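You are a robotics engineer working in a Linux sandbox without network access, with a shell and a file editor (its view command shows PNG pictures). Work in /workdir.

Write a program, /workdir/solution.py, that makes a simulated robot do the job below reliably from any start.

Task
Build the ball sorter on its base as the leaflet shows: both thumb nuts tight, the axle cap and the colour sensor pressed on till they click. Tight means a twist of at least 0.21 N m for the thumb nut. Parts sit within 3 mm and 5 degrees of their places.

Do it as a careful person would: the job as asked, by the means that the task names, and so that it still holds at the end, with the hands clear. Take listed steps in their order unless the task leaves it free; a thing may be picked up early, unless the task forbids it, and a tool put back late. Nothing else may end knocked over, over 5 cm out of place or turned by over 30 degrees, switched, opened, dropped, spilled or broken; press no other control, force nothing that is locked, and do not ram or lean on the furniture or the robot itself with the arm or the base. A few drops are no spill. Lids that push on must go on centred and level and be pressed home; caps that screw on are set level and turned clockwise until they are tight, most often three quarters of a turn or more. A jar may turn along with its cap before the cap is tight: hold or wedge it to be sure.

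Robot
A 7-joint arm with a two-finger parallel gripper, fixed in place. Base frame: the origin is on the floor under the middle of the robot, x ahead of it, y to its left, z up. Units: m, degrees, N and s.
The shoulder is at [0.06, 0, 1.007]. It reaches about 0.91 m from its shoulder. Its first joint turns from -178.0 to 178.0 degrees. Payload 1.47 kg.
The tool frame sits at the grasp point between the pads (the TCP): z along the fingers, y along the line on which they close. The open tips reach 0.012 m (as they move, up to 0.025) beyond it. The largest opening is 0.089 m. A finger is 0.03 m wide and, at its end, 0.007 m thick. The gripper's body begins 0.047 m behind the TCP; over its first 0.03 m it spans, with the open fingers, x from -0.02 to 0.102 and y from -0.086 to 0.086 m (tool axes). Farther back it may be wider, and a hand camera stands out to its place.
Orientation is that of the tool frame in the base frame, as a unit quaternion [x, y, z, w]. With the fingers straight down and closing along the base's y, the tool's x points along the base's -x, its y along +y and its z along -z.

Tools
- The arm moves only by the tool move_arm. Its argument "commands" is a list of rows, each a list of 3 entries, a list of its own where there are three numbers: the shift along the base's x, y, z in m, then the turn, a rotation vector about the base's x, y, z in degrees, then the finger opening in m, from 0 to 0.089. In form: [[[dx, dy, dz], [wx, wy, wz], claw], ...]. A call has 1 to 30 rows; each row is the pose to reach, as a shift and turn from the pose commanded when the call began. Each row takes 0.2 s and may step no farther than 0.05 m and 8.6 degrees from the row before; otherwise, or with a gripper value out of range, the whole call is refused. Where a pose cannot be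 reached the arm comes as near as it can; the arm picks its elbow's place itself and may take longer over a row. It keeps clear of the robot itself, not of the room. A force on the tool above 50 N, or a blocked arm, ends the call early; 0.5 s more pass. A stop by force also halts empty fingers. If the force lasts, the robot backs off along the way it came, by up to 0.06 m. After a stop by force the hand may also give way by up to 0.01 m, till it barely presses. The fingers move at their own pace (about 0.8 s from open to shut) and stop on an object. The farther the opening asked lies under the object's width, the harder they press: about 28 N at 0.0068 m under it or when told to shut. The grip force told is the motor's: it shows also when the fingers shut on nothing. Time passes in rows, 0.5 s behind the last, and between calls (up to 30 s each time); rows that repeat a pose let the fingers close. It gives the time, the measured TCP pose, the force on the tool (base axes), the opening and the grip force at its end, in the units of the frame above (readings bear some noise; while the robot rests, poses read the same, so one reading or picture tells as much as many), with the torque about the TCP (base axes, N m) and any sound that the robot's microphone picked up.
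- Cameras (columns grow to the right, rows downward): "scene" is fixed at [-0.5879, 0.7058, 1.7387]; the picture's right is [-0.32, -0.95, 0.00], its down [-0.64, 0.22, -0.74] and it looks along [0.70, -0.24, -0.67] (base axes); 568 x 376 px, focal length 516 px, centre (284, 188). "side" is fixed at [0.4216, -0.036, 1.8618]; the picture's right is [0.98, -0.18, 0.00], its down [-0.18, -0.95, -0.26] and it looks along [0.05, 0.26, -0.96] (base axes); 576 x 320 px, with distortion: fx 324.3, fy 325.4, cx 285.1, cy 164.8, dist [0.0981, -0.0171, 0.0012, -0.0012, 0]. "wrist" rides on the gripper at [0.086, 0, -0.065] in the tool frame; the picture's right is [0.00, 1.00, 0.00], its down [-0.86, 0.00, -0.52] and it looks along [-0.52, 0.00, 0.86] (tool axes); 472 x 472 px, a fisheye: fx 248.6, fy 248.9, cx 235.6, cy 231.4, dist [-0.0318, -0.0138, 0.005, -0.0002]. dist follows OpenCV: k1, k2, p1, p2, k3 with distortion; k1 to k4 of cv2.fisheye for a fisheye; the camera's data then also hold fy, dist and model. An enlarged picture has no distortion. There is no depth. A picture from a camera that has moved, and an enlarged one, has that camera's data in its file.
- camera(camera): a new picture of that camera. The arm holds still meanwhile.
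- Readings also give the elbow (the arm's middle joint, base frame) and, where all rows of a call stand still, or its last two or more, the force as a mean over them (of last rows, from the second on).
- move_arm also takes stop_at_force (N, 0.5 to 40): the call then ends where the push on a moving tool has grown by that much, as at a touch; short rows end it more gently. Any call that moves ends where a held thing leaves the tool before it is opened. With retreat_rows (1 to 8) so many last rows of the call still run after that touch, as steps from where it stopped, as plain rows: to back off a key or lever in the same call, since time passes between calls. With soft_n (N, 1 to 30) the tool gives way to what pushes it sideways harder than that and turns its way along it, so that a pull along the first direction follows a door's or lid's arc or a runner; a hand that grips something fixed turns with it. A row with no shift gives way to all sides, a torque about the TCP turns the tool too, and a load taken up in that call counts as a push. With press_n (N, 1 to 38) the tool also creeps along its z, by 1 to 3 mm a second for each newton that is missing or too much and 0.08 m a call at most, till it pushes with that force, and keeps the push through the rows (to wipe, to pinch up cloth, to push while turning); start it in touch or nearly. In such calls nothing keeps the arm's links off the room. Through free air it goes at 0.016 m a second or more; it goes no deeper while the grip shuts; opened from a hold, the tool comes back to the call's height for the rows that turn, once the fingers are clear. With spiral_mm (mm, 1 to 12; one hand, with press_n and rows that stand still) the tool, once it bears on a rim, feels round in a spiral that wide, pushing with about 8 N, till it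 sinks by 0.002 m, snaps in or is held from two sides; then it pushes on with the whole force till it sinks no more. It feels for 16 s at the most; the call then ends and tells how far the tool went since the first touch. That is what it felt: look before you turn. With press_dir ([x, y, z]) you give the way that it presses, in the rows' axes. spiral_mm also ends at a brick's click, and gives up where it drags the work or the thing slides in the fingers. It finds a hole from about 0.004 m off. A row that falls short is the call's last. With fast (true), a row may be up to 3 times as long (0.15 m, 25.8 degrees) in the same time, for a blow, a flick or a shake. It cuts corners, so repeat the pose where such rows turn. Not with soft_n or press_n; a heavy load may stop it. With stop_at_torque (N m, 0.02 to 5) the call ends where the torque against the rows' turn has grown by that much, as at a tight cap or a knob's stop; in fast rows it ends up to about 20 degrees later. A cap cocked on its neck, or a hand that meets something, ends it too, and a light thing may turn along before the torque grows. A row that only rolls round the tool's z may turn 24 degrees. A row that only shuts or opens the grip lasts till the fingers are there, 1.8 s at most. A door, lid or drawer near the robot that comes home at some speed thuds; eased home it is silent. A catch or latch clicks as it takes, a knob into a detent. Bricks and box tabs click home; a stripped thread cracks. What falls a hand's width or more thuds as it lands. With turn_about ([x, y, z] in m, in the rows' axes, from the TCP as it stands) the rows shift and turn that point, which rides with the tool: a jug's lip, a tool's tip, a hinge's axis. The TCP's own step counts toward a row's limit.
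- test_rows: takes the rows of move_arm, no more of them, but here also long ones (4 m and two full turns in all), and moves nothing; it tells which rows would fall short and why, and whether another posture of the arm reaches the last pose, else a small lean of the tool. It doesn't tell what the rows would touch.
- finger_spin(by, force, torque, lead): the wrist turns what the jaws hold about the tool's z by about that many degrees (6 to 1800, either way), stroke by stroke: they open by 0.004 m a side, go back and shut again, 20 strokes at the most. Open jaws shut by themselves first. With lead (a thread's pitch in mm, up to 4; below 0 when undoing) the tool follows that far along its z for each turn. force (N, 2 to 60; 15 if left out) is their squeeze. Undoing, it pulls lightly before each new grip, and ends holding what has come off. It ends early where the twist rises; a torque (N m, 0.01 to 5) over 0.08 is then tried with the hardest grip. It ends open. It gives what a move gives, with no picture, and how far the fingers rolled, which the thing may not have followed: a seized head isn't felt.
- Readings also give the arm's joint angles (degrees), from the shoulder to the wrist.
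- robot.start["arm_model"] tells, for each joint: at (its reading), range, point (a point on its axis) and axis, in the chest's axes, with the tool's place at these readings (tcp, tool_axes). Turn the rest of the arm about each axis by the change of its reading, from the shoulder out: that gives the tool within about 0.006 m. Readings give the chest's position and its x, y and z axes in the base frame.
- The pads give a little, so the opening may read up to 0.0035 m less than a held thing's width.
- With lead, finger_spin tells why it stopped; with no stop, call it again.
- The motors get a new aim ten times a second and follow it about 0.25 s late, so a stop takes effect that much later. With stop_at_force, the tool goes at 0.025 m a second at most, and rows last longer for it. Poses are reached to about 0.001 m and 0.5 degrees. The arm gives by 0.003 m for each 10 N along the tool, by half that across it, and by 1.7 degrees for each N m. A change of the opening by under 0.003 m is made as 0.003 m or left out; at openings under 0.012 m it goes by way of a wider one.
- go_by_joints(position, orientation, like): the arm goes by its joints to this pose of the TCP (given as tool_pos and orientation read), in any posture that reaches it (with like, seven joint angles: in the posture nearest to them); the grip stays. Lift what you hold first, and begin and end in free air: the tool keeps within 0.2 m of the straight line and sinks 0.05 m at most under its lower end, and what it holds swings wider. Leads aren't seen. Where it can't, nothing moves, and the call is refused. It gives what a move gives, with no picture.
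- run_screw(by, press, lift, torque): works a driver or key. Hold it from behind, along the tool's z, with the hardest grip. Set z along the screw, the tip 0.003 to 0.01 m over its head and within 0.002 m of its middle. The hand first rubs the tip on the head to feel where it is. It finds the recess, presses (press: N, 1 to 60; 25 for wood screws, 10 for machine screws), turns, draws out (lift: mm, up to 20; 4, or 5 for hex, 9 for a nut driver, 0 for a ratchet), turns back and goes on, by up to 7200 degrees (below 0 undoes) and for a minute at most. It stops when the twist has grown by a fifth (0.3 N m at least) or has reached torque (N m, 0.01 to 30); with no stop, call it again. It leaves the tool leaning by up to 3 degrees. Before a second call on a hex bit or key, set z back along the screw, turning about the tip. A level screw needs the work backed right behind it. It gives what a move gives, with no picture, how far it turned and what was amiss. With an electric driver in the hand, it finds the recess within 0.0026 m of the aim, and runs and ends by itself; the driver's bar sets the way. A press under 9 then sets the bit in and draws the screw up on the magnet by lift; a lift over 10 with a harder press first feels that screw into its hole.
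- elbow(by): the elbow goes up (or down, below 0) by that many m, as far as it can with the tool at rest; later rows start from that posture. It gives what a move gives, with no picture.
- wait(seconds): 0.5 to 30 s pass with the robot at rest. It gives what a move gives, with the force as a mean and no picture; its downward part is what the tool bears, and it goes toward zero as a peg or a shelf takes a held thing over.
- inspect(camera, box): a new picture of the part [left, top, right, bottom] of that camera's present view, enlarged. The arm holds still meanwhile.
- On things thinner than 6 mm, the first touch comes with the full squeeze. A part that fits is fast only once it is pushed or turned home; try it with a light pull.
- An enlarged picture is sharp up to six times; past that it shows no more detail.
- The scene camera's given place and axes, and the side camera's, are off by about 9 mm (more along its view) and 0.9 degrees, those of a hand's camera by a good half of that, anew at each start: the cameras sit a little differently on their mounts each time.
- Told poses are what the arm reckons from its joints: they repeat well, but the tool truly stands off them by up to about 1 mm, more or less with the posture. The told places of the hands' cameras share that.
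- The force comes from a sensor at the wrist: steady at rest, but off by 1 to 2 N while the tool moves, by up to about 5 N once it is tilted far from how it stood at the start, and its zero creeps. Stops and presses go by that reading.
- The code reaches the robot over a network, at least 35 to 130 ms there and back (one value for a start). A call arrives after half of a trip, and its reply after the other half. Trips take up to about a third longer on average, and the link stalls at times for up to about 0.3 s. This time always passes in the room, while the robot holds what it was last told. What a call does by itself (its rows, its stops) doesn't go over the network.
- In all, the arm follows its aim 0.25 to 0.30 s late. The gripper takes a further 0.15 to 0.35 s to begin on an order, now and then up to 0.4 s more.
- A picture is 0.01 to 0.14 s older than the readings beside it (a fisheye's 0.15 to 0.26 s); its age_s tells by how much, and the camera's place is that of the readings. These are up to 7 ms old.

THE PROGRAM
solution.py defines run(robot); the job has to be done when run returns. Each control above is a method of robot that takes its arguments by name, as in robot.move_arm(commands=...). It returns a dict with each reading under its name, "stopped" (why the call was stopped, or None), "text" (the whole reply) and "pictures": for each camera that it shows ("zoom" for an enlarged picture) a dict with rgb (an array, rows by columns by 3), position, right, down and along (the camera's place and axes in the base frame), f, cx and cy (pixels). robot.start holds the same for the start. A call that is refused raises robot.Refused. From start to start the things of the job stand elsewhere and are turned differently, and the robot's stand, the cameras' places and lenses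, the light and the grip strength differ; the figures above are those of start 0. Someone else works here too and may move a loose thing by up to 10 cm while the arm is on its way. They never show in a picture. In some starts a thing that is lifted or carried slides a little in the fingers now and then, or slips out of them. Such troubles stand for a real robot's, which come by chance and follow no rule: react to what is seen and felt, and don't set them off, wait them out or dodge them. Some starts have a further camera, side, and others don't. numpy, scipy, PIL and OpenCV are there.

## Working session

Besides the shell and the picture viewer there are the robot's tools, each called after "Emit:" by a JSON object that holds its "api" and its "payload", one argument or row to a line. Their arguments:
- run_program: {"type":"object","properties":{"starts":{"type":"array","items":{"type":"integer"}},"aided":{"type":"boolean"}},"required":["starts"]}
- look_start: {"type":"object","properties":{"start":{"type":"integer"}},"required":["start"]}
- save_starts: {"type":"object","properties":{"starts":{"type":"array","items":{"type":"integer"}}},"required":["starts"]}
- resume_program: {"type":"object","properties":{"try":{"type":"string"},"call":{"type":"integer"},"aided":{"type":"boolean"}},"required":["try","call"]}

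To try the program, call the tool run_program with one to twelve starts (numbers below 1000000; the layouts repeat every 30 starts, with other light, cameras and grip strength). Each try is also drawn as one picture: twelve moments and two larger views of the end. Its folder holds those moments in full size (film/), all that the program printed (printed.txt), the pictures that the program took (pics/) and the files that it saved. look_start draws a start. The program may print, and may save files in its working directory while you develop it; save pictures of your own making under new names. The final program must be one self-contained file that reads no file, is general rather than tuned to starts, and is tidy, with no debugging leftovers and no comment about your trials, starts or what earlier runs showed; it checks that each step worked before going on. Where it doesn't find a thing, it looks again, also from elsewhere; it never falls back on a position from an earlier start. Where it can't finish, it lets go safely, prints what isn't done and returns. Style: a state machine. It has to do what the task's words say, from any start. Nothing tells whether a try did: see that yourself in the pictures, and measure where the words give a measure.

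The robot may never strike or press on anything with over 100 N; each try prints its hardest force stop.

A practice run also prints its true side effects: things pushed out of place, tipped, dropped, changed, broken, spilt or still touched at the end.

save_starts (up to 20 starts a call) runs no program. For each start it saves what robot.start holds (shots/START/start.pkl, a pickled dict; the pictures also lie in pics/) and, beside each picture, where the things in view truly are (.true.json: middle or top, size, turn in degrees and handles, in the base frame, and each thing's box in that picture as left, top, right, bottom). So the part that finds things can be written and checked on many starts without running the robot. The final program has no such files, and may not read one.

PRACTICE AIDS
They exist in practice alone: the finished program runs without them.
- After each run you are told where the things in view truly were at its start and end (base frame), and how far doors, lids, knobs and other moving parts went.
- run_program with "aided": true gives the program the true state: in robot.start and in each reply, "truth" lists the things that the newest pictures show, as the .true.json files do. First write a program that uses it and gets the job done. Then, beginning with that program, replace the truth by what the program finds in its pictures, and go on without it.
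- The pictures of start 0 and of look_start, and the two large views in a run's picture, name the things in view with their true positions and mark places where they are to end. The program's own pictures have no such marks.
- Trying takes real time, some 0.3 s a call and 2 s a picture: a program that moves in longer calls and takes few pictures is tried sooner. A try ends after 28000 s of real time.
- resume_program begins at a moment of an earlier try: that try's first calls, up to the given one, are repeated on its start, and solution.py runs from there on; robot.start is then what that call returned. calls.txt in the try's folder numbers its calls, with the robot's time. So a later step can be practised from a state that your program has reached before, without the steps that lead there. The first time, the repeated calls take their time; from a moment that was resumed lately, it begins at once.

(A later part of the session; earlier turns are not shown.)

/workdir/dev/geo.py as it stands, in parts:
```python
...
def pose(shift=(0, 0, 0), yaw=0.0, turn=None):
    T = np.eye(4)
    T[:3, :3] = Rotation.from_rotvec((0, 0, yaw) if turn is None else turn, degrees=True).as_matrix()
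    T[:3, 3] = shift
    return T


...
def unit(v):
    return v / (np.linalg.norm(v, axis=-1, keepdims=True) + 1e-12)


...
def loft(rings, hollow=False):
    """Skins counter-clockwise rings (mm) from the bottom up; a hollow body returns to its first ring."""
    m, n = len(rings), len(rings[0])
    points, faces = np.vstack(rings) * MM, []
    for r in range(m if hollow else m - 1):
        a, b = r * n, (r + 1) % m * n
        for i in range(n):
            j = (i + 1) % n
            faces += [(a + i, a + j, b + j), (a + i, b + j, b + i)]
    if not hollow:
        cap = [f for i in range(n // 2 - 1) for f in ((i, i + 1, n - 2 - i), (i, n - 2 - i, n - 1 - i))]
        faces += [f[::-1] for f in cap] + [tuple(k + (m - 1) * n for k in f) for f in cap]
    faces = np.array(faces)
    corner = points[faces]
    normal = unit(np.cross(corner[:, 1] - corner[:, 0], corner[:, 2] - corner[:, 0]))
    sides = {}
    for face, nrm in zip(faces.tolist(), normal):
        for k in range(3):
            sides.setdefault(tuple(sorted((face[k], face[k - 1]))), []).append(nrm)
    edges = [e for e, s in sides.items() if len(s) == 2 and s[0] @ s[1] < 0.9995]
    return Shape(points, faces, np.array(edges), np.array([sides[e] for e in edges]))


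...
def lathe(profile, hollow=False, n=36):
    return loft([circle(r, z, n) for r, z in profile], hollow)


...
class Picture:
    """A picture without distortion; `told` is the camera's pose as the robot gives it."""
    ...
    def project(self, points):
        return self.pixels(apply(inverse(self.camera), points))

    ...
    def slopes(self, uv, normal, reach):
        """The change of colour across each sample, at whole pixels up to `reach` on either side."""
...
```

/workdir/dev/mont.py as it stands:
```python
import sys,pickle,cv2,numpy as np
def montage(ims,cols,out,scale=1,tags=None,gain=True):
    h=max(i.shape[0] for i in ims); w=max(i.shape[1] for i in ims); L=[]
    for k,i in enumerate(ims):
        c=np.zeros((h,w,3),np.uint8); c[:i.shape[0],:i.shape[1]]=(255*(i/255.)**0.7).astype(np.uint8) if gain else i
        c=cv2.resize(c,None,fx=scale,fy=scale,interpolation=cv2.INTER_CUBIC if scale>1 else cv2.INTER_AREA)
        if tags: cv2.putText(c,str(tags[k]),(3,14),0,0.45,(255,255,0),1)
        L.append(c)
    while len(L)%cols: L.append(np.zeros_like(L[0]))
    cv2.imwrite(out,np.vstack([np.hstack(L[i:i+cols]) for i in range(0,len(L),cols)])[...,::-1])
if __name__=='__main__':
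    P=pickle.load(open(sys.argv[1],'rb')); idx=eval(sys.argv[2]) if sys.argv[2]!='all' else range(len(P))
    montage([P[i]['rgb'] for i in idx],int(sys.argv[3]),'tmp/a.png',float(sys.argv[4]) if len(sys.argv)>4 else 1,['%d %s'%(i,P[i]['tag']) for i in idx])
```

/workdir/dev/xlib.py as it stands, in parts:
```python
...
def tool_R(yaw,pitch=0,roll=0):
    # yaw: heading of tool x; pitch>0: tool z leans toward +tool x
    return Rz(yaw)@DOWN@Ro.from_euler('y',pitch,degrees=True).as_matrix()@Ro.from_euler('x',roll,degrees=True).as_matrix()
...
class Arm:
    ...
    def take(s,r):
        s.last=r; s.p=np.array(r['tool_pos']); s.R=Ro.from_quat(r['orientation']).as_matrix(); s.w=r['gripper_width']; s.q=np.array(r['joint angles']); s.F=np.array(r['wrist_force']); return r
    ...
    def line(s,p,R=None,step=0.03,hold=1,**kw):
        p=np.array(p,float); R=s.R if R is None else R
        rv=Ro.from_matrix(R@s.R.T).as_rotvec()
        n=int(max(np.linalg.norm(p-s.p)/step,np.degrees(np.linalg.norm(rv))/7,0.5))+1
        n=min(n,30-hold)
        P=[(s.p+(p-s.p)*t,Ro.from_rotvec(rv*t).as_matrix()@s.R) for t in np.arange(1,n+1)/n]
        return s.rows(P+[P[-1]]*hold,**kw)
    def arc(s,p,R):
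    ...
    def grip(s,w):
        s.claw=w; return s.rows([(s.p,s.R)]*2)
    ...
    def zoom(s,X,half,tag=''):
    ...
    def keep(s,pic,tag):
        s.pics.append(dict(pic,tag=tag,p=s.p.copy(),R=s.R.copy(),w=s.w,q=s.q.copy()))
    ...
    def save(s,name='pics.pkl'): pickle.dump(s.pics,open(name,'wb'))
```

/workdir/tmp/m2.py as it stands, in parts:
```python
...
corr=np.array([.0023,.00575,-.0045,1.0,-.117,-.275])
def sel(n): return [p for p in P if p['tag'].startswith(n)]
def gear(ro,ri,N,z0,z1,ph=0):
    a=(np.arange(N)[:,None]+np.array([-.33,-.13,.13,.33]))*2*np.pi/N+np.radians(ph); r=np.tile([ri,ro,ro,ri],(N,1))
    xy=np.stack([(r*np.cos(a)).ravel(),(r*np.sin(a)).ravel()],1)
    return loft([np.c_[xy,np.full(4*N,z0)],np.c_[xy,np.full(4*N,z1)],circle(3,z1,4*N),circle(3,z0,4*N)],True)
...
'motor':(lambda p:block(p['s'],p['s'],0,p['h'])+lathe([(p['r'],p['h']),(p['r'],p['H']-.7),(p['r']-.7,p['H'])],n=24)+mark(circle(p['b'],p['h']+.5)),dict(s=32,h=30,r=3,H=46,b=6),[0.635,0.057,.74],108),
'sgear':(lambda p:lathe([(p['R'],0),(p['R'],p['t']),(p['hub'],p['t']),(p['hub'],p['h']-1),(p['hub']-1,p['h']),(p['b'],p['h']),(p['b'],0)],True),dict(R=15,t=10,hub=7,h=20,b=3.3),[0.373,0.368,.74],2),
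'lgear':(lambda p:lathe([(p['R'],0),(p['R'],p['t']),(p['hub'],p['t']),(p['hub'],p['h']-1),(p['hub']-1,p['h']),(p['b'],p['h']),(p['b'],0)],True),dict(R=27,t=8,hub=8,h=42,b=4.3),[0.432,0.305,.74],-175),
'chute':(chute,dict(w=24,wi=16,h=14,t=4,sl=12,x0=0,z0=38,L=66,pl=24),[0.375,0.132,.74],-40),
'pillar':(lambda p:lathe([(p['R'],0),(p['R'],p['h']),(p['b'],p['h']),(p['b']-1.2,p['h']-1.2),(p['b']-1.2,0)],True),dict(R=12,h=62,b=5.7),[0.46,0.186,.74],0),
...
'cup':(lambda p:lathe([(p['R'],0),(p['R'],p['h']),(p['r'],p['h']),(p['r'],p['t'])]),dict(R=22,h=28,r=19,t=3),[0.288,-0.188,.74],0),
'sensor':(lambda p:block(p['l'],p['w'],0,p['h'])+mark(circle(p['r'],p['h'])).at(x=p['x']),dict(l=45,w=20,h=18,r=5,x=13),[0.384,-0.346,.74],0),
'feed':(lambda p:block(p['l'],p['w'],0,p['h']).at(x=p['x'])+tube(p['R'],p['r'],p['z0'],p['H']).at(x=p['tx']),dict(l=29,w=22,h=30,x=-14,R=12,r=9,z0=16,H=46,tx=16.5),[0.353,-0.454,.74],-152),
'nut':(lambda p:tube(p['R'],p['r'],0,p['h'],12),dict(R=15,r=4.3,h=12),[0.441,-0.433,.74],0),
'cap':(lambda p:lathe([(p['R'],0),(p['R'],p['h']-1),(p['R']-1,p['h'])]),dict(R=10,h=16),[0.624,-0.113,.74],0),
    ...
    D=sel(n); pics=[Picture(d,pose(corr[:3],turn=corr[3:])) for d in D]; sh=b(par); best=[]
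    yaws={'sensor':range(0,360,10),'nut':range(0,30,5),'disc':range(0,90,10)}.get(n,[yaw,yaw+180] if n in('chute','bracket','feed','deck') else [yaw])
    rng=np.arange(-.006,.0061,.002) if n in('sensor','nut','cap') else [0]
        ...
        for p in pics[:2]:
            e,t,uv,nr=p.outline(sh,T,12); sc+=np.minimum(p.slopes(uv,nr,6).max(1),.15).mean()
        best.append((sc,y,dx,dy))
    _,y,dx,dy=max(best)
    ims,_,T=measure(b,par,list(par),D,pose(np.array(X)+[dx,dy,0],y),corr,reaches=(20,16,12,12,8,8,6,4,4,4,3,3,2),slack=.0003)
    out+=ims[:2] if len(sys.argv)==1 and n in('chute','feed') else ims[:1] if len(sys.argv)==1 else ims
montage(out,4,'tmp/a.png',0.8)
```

View /workdir/tmp/a.png

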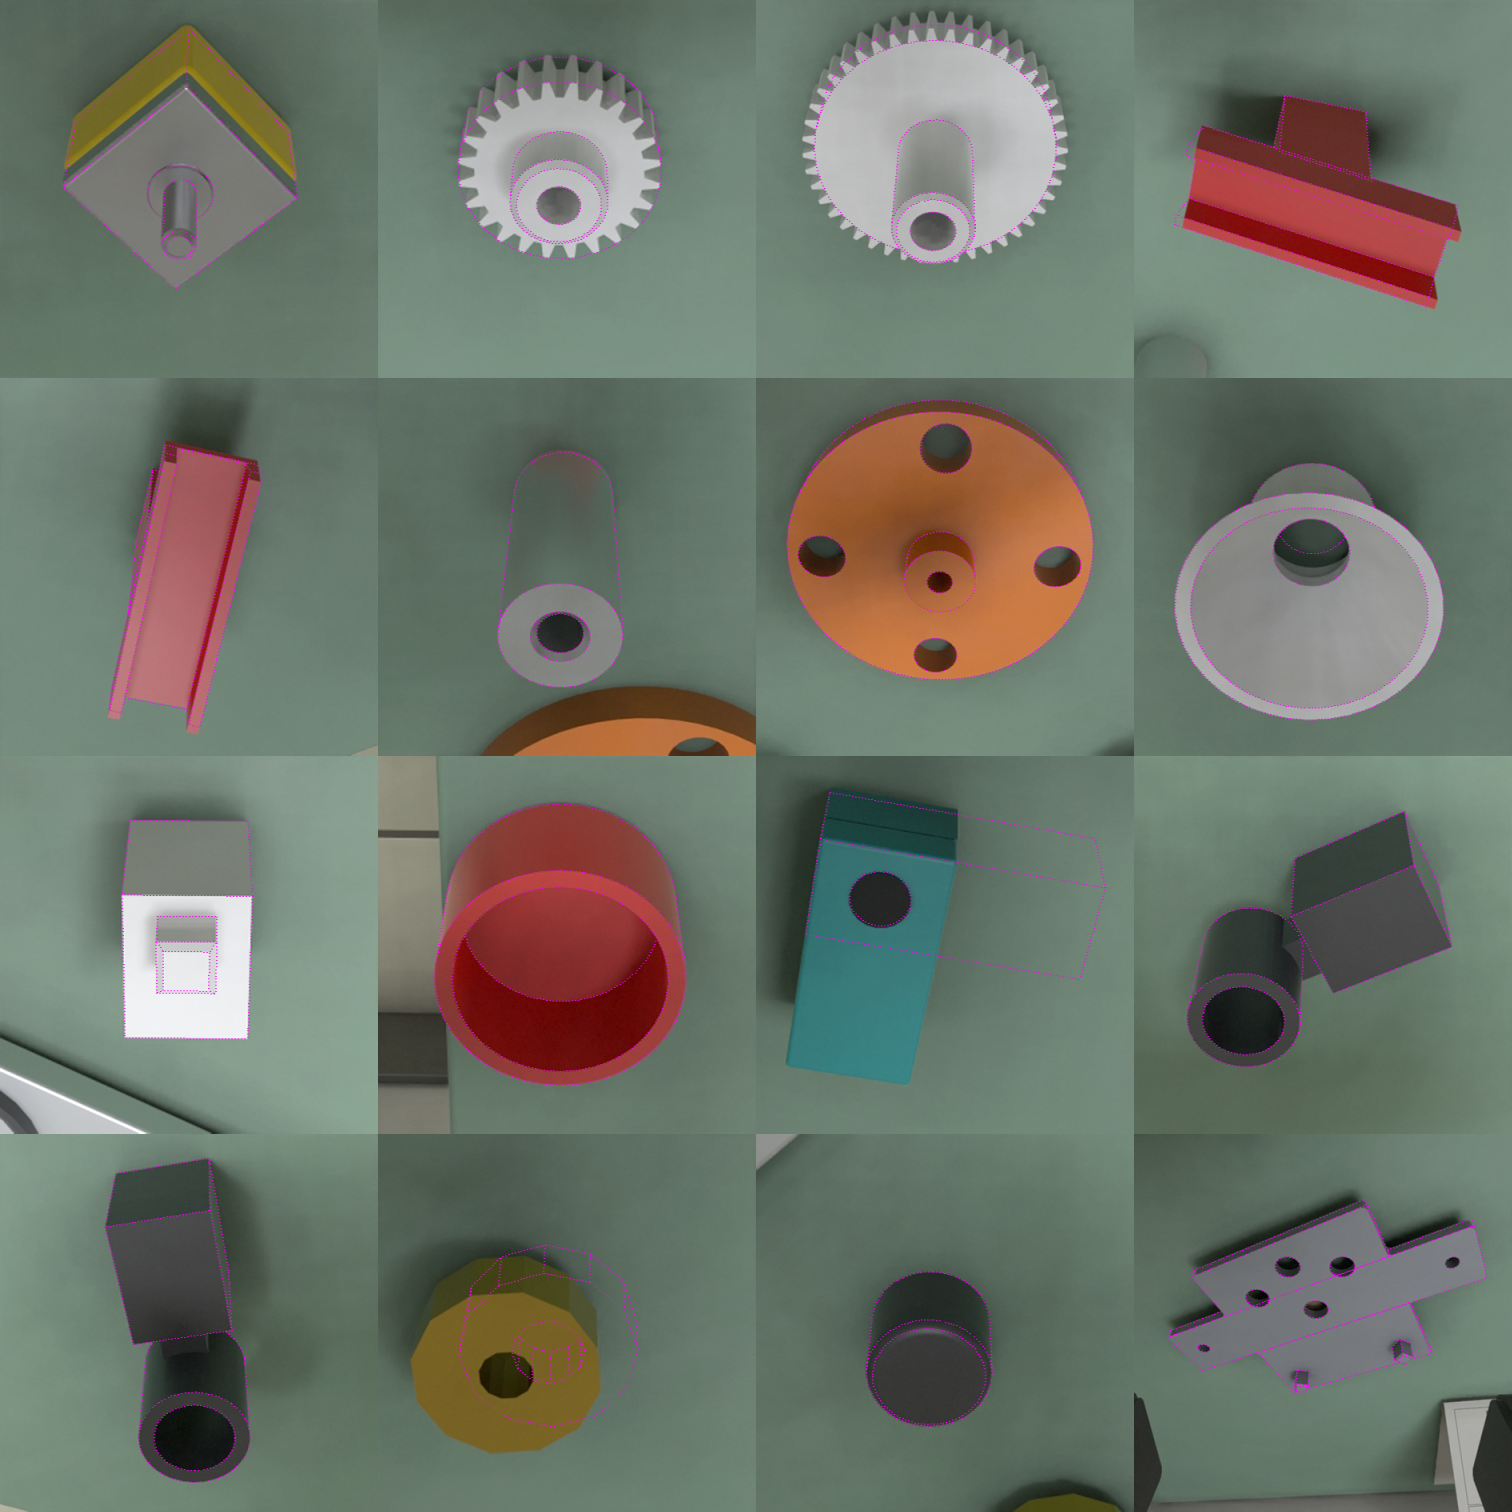

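```bash
cd /workdir; python3 - <<'EOF'
s=open('dev/geo.py').read()
s=s.replace('''    normal = unit(np.cross(corner[:, 1] - corner[:, 0], corner[:, 2] - corner[:, 0]))
    sides = {}''','''    normal = np.cross(corner[:, 1] - corner[:, 0], corner[:, 2] - corner[:, 0])
    if not hollow:
        ends = normal[-2 * len(cap):].reshape(2, -1, 3)
        ends[:] = ends.sum(axis=1, keepdims=True)
    normal = unit(normal)
    sides = {}''')
open('dev/geo.py','w').write(s)
s=open('tmp/m2.py').read()
s=s.replace("dict(l=45,w=20,h=18,r=5,x=13),[0.384,-0.346,.74],0)","dict(l=44,w=22,h=18,r=5,x=12),[0.383,-0.353,.74],0)").replace("dict(R=15,r=4.3,h=12),[0.441,-0.433,.74]","dict(R=15.5,r=4.3,h=12),[0.445,-0.440,.74]")
s=s.replace("dict(w=24,wi=16,h=14,t=4,sl=12,x0=0,z0=38,L=66,pl=24)","dict(w=24,wi=18,h=12.5,t=3,sl=13.5,x0=0,z0=37,L=66,pl=24)")
s=s.replace("def gear(ro,ri,N,z0,z1,ph=0):","def gear(ro,ri,N,z0,z1,a1=.13,a2=.33,ph=0):").replace("np.array([-.33,-.13,.13,.33])","np.array([-a2,-a1,a1,a2])")
s=s.replace("""'sgear':(lambda p:lathe([(p['R'],0),(p['R'],p['t']),(p['hub'],p['t']),""","""'sgear':(lambda p:gear(p['R'],p['ri'],NS,0,p['t'],p['a1']/10,p['a2']/10)+lathe([(p['hub'],p['t']),""").replace("dict(R=15,t=10,hub=7,h=20,b=3.3),[0.373,0.368,.74]","dict(R=16.2,ri=13.5,a1=1.3,a2=3.3,t=9.5,hub=7.5,h=19.5,b=3.3),[0.3737,0.3673,.74]")
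s=s.replace("""'lgear':(lambda p:lathe([(p['R'],0),(p['R'],p['t']),(p['hub'],p['t']),""","""'lgear':(lambda p:gear(p['R'],p['ri'],NL,0,p['t'],p['a1']/10,p['a2']/10)+lathe([(p['hub'],p['t']),""").replace("dict(R=27,t=8,hub=8,h=42,b=4.3),[0.432,0.305,.74]","dict(R=28.8,ri=26.1,a1=1.3,a2=3.3,t=9,hub=8,h=40.5,b=4.3),[0.4326,0.3042,.74]")
s=s.replace("'nut':range(0,30,5),","'nut':range(0,30,5),'sgear':np.arange(0,15,1.5),'lgear':np.arange(0,8,.8),").replace("p.slopes(uv,nr,6)","p.slopes(uv,nr,1 if 'gear' in n else 6)").replace("reaches=(20,16,12,12,8,8,6,4,4,4,3,3,2)","reaches=(3,3,3,3,2,2) if 'gear' in n else (20,16,12,12,8,8,6,4,4,4,3,3,2)").replace("else ims\n","else ims[:2]\n")
s=s.replace("J={","""def count(n,X,r,z):
    p=Picture(sel(n)[0],pose(corr[:3],turn=corr[3:])); a=np.arange(720)*np.pi/360
    uv=p.project(np.c_[X[0]+r*np.cos(a),X[1]+r*np.sin(a),np.full(720,z)]).astype('f4')
    g=cv2.remap(p.tone,uv[None,:,0],uv[None,:,1],cv2.INTER_LINEAR)[0].mean(1); f=np.abs(np.fft.rfft(g)); return int(f[10:].argmax()+10)
NS=count('sgear',[0.3737,0.3673],.015,.749); NL=count('lgear',[0.4326,0.3042],.0275,.7486); print(NS,NL)
J={""")
open('tmp/m2.py','w').write(s)
EOF
python3 tmp/m2.py sgear lgear sensor nut chute motor
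```

```text
24 44
sgear
R=16.08(0.02) ri=13.51(0.02) a1=1.19(0.03) a2=3.24(0.04) t=9.91(0.05) hub=7.49(0.01) h=19.85(0.05) b=3.32(0.02)
  pos [0.3737 0.3673 0.74  ] yaw 6.69 rms 0.15 slack 0.32 
lgear
R=28.50(0.02) ri=25.94(0.03) a1=1.20(0.04) a2=3.27(0.05) t=9.81(0.07) hub=7.98(0.02) h=41.43(0.07) b=4.30(0.02)
  pos [0.4326 0.3042 0.74  ] yaw 7.33 rms 0.15 slack 0.37 
sensor
l=44.76(0.07) w=21.88(0.04) h=19.29(0.11) r=4.94(0.04) x=13.49(0.07)
  pos [ 0.384  -0.3612  0.74  ] yaw 161.96 rms 0.21 slack 0.56 
nut
R=15.00(0.03) r=4.32(0.04) h=15.57(0.20)
  pos [ 0.4456 -0.4456  0.74  ] yaw 6.55 rms 0.35 slack 0.26 
chute
w=24.03(0.04) wi=17.88(0.05) h=12.47(0.10) t=2.88(0.12) sl=13.50(0.07) x0=-1.17(0.08) z0=36.92(0.20) L=68.70(0.11) pl=24.10(0.10)
  pos [0.3764 0.1319 0.74  ] yaw -39.68 rms 0.14 slack 0.13 
motor
s=30.23(0.05) h=26.43(0.30) r=2.87(0.05) H=44.84(0.29) b=6.01(0.04)
  pos [0.6359 0.0564 0.74  ] yaw 107.42 rms 0.24 slack 0.14 
```

View /workdir/tmp/a.png

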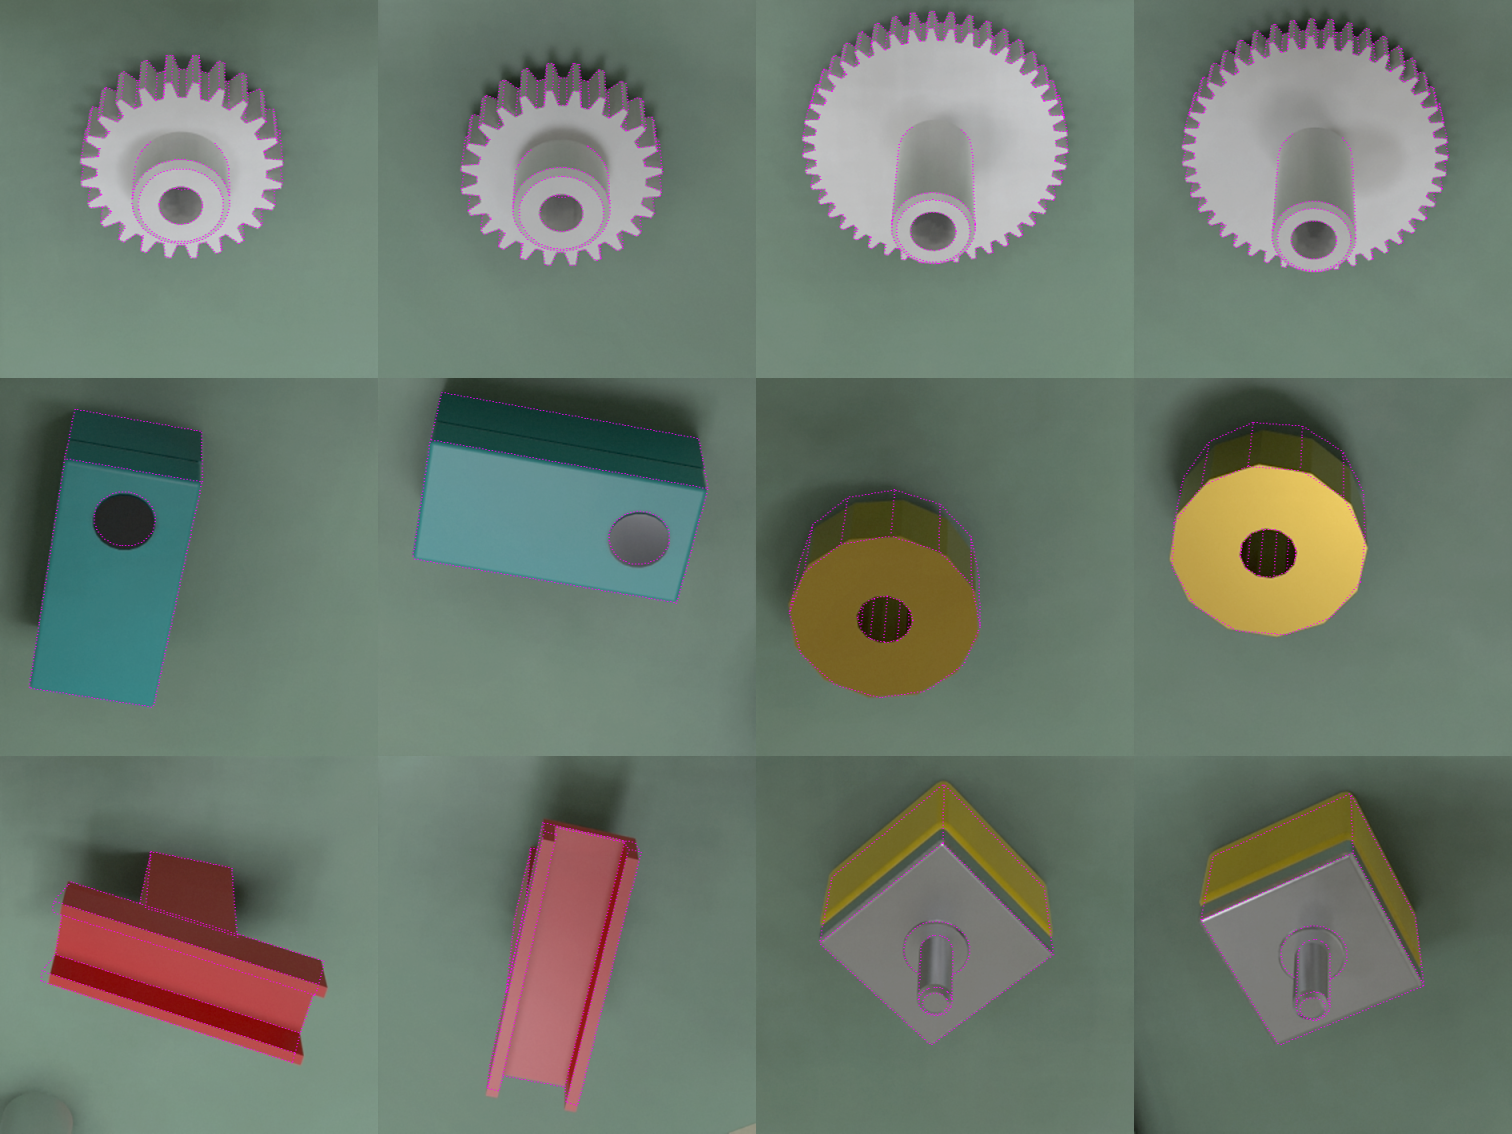

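```bash
cd /workdir; cat >> dev/xlib.py <<'EOF'
def tip(w): return 0.012+np.sqrt(0.055**2-(0.035465-(0.0889-w)/2)**2)-0.042039
EOF
cat > dev/x5.py <<'EOF'
def run(robot):
    a=Arm(robot)
    def gj(p,R,like=None):
        kw=dict(like=list(map(float,like))) if like is not None else {}
        return a.take(robot.go_by_joints(position=list(map(float,p)),orientation=list(Ro.from_matrix(R).as_quat()),**kw))
    gj([0.45,0,1.05],tool_R(0),[0,-10,0,110,0,80,0])
    sc=robot.start['pictures']['scene']
    def sz(tag,X,half):
        X=X-sc['position']; z=X@sc['along']; u=X@sc['right']/z*sc['f']+sc['cx']; v=X@sc['down']/z*sc['f']+sc['cy']; h=half/z*sc['f']
        a.keep(robot.inspect(camera='scene',box=[max(0,int(u-h*1.5)),max(0,int(v-h)),min(567,int(u+h*1.5)),min(375,int(v+h))])['pictures']['zoom'],tag)
    # name, xy, tool yaw, width, tip height, top
    L=[('nut',(0.4456,-0.4456),6.55+15,.029,.006,.016),('sensor',(0.384,-0.3612),-18,.022,.004,.02),('feed',(0.3532+.0123,-0.4541+.0066),28.2,.022,.010,.046),('cap',(.6271,-.1198),90,.02,.004,.017),
       ('bracket',(0.3134,-0.0504),28.7,.022,.012,.04),('motor',(0.6359,0.0564),107.4,.032,.012,.046),('chute',(0.3764,0.1319),-39.7,.024,.025,.058),('hopper',(0.5822,0.3158),0,.056,.02,.042),
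       ('sgear',(0.3737,0.3673),0,.015,.0115,.02),('lgear',(0.4326,0.3042),0,.016,.02,.042),('pillar',(0.4611,0.1861),0,.024,.035,.062),('disc',(0.5715,0.1577),90,.024,.0155,.028)]
    try:
      for n,xy,yaw,w,th,top in L:
        z=0.74+th+tip(w); R=tool_R(yaw); a.claw=min(w+0.02,0.089)
        a.arc([*xy,0.93],R); a.line([*xy,z+0.05],R); a.line([*xy,z+0.03],R); f0=robot.wait(seconds=1)['mean force']; a.line([*xy,z],R,hold=2); a.grip(0.0); r=a.last
        a.line([*xy,z+0.03],R); f1=robot.wait(seconds=1)['mean force']
        print(n,'w',r['gripper_width'],'grip',r['gripper_force'],'F',r['wrist_force'],'weight',np.round(np.array(f1)-f0,2),r['stopped'])
        a.zoom(a.p+R[:,2]*0.025,0.045,'hand '+n)
        a.line([*xy,0.95],R); q=a.q.copy()
        p=sc['position']+0.62*sc['along']; zt=-sc['along']*0.93+0.37*sc['down']; zt/=np.linalg.norm(zt); y=sc['right']; R1=np.stack([np.cross(y,zt),y,zt],1)
        a.arc([0.36,-0.3,1.1],tool_R(-45))
        zt=sc['right']; y=-sc['down']*0.0+sc['along']; R2=np.stack([np.cross(y,zt),y,zt],1)
        gj(p,R2); sz('side '+n,a.p+a.R[:,2]*0.025,0.05)
        gj(p,R1); sz('under '+n,a.p+a.R[:,2]*0.025,0.05 if n!='disc' else .07)
        gj([0.36,-0.3,1.1],tool_R(-45),[-45,-10,0,110,0,80,0]); a.arc([*xy,0.95],R); a.line([*xy,z+0.004],R); a.line([*xy,z-0.003],R,step=0.002,stop_at_force=5); a.grip(min(w+0.02,0.089)); a.line([*xy,0.93],R)
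    finally: a.save()
EOF
cat dev/xlib.py dev/x5.py > solution.py
```

```text
(no output)
```

Emit:
{"api": "run_program", "payload": {
  "starts": [1]
}}

```text
start 1: the program crashed; ended at 26 s after 15 calls; force stops 0; side effects: sort nut1 is still touched; picture: runs/011_start1/film.png
truly, at the start (base frame, m): motor middle [0.635, 0.057, 0.763], turned 108.0 degrees; small gear middle [0.373, 0.368, 0.75], turned 2.0 degrees; large gear middle [0.432, 0.305, 0.761], turned -175.0 degrees; chute middle [0.375, 0.132, 0.769], turned -40.0 degrees; catch cup middle [0.288, -0.188, 0.754], turned 46.0 degrees; chute middle [0.622, 0.409, 0.769], turned 61.0 degrees; catch cup middle [0.442, -0.254, 0.754], turned -65.0 degrees; chute middle [0.728, 0.194, 0.769], turned -176.0 degrees; catch cup middle [0.328, -0.299, 0.754], turned 29.0 degrees; pillar middle [0.695, 0.361, 0.771], turned -160.0 degrees; pillar middle [0.46, 0.186, 0.771], turned -44.0 degrees; deck plate middle [0.603, -0.399, 0.765], turned -71.0 degrees; pocket disc middle [0.571, 0.158, 0.754], turned -90.0 degrees; feed tube middle [0.353, -0.454, 0.763], turned -152.0 degrees; hopper middle [0.581, 0.317, 0.761], turned 128.0 degrees; sensor bracket middle [0.313, -0.051, 0.76], turned -151.0 degrees
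truly, at the end (base frame, m): motor middle [0.635, 0.057, 0.763], turned 108.0 degrees; small gear middle [0.373, 0.368, 0.75], turned 2.0 degrees; large gear middle [0.432, 0.305, 0.761], turned -175.0 degrees; chute middle [0.375, 0.132, 0.769], turned -40.0 degrees; catch cup middle [0.288, -0.188, 0.754], turned 46.0 degrees; chute middle [0.622, 0.409, 0.769], turned 61.0 degrees; catch cup middle [0.442, -0.254, 0.754], turned -65.0 degrees; chute middle [0.728, 0.194, 0.769], turned -176.0 degrees; catch cup middle [0.328, -0.299, 0.754], turned 29.0 degrees; pillar middle [0.695, 0.361, 0.771], turned -160.0 degrees; pillar middle [0.46, 0.186, 0.771], turned -44.0 degrees; deck plate middle [0.603, -0.399, 0.765], turned -71.0 degrees; pocket disc middle [0.571, 0.158, 0.754], turned -90.0 degrees; feed tube middle [0.353, -0.454, 0.763], turned -152.0 degrees; hopper middle [0.581, 0.317, 0.761], turned 128.0 degrees; sensor bracket middle [0.313, -0.051, 0.76], turned -151.0 degrees
nut w 0.0296 grip 28.3 F [0.1, 0.2, -0.1] weight [ 0.15 -0.23 -0.23] None
Traceback (most recent call last):
  File "solution.py", line 95, in run
    gj(p,R1); sz('under '+n,a.p+a.R[:,2]*0.025,0.05 if n!='disc' else .07)
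    ~~^^^^^^
  File "solution.py", line 73, in gj
    return a.take(robot.go_by_joints(position=list(map(float,p)),orientation=list(Ro.from_matrix(R).as_quat()),**kw))
                  ~~~~~~~~~~~~~~~~~~^^^^^^^^^^^^^^^^^^^^^^^^^^^^^^^^^^^^^^^^^^^^^^^^^^^^^^^^^^^^^^^^^^^^^^^^^^^^^^^^
Refused: it found no way there; nothing moved
```

```bash
cd /workdir; d=$(ls -d runs/* | tail -1); echo $d; python3 -c "
import pickle,sys
sys.path.insert(0,'dev')
from mont import montage
P=[p for p in pickle.load(open('$d/pics.pkl','rb')) if 'hand' not in p['tag']]
montage([p['rgb'][:,96:472] for p in P],6,'tmp/a.png',0.75,[p['tag'] for p in P])"
```

```text
runs/011_start1
```

View /workdir/tmp/a.png

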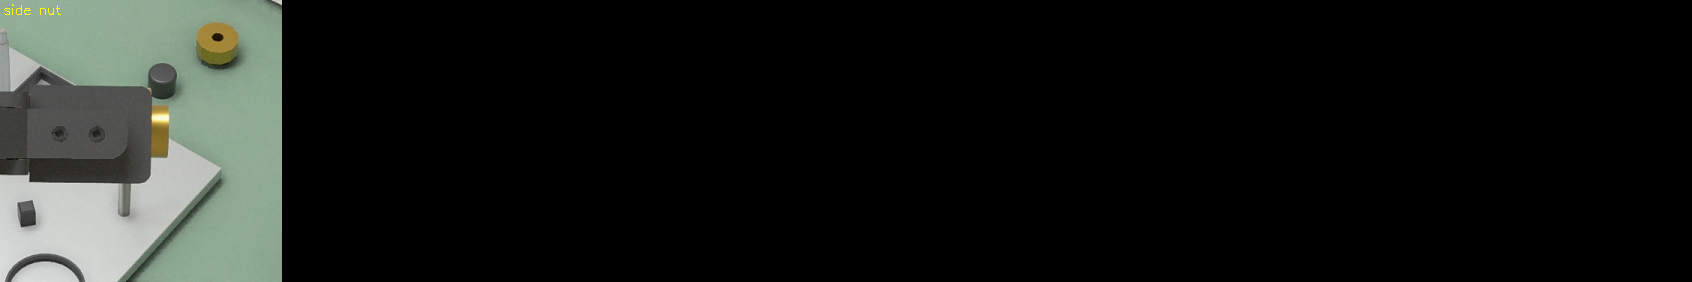

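```bash
cd /workdir; python3 - <<'EOF'
s=open('dev/x5.py').read()
i=s.index("        p=sc['position']+0.62"); j=s.index("a.arc([*xy,0.95],R); a.line([*xy,z+0.004]")
s=s[:i]+"""        p=np.array([0.30,-0.33,1.12]); a.arc(p,tool_R(-145))
        a.line(p,tool_R(-145,50),hold=2); sz('side '+n,a.p+a.R[:,2]*0.025,0.045)
        a.line(p+[0,0,0.05],tool_R(-145,120),hold=2); sz('under '+n,a.p+a.R[:,2]*0.025,0.045 if n!='disc' else .07)
        a.line(p,tool_R(-145)); """+s[j:]
open('dev/x5.py','w').write(s)
EOF
cat dev/xlib.py dev/x5.py > solution.py
```

```text
(no output)
```

Emit:
{"api": "run_program", "payload": {
  "starts": [1]
}}

```text
start 1: the program ran to its end; ended at 536 s after 269 calls; force stops 0; side effects: none; picture: runs/012_start1/film.png
truly, at the start (base frame, m): motor middle [0.635, 0.057, 0.763], turned 108.0 degrees; small gear middle [0.373, 0.368, 0.75], turned 2.0 degrees; large gear middle [0.432, 0.305, 0.761], turned -175.0 degrees; chute middle [0.375, 0.132, 0.769], turned -40.0 degrees; catch cup middle [0.288, -0.188, 0.754], turned 46.0 degrees; chute middle [0.622, 0.409, 0.769], turned 61.0 degrees; catch cup middle [0.442, -0.254, 0.754], turned -65.0 degrees; chute middle [0.728, 0.194, 0.769], turned -176.0 degrees; catch cup middle [0.328, -0.299, 0.754], turned 29.0 degrees; pillar middle [0.695, 0.361, 0.771], turned -160.0 degrees; pillar middle [0.46, 0.186, 0.771], turned -44.0 degrees; deck plate middle [0.603, -0.399, 0.765], turned -71.0 degrees; pocket disc middle [0.571, 0.158, 0.754], turned -90.0 degrees; feed tube middle [0.353, -0.454, 0.763], turned -152.0 degrees; hopper middle [0.581, 0.317, 0.761], turned 128.0 degrees; sensor bracket middle [0.313, -0.051, 0.76], turned -151.0 degrees
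truly, at the end (base frame, m): motor middle [0.636, 0.059, 0.763], turned 108.0 degrees; small gear middle [0.374, 0.368, 0.75], turned 2.0 degrees; large gear middle [0.435, 0.307, 0.761], turned -166.0 degrees; chute middle [0.377, 0.133, 0.769], turned -40.0 degrees; catch cup middle [0.288, -0.188, 0.754], turned 46.0 degrees; chute middle [0.622, 0.409, 0.769], turned 61.0 degrees; catch cup middle [0.442, -0.254, 0.754], turned -65.0 degrees; chute middle [0.728, 0.194, 0.769], turned -176.0 degrees; catch cup middle [0.328, -0.299, 0.754], turned 29.0 degrees; pillar middle [0.695, 0.361, 0.771], turned -160.0 degrees; pillar middle [0.46, 0.187, 0.771], turned -45.0 degrees; deck plate middle [0.603, -0.399, 0.765], turned -71.0 degrees; pocket disc middle [0.573, 0.158, 0.754], turned -94.0 degrees; feed tube middle [0.353, -0.455, 0.763], turned -151.0 degrees; hopper middle [0.581, 0.317, 0.761], turned 128.0 degrees; sensor bracket middle [0.314, -0.051, 0.76], turned -151.0 degrees
nut w 0.0296 grip 27.8 F [-0.1, -0.1, 0.1] weight [ 0.31 -0.21 -0.23] None
sensor w 0.0221 grip 27.9 F [-0.4, 0.0, 0.4] weight [-0.09 -0.44 -0.91] None
feed w 0.0221 grip 27.8 F [-0.2, -0.2, -0.2] weight [-0.35 -0.39 -0.57] None
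cap w 0.0201 grip 28.4 F [-0.1, 0.2, -0.6] weight [-0.12 -0.1  -0.2 ] None
bracket w 0.0221 grip 27.8 F [-0.1, 0.1, -0.8] weight [ 0.04  0.19 -0.24] None
motor w 0.032 grip 27.6 F [-0.4, -0.3, -0.8] weight [-0.12  0.13 -0.51] None
chute w 0.0241 grip 27.8 F [0.0, 0.0, -1.1] weight [-0.59 -0.14 -0.38] None
hopper w 0.0547 grip 28.4 F [-0.7, -0.3, 1.5] weight [-0.01  0.03  0.01] None
sgear w 0.015 grip 28.3 F [0.0, 0.0, -0.7] weight [-0.13 -0.51 -0.26] None
lgear w 0.016 grip 27.8 F [-0.5, 0.2, -0.6] weight [ 0.26  0.3  -0.49] None
pillar w 0.0231 grip 27.4 F [-0.2, 0.2, -1.1] weight [-0.14  0.   -0.65] None
disc w 0.0241 grip 28.0 F [-0.4, -0.2, -0.7] weight [ 0.02 -0.2  -1.5 ] None
```

```bash
cd /workdir; d=$(ls -d runs/* | tail -1); echo $d; python3 -c "
import pickle,sys
sys.path.insert(0,'dev')
from mont import montage
P=[p for p in pickle.load(open('$d/pics.pkl','rb')) if 'hand' not in p['tag']]
montage([p['rgb'][:,96:472] for p in P],6,'tmp/a.png',0.75,[p['tag'] for p in P])"
```

```text
runs/012_start1
```

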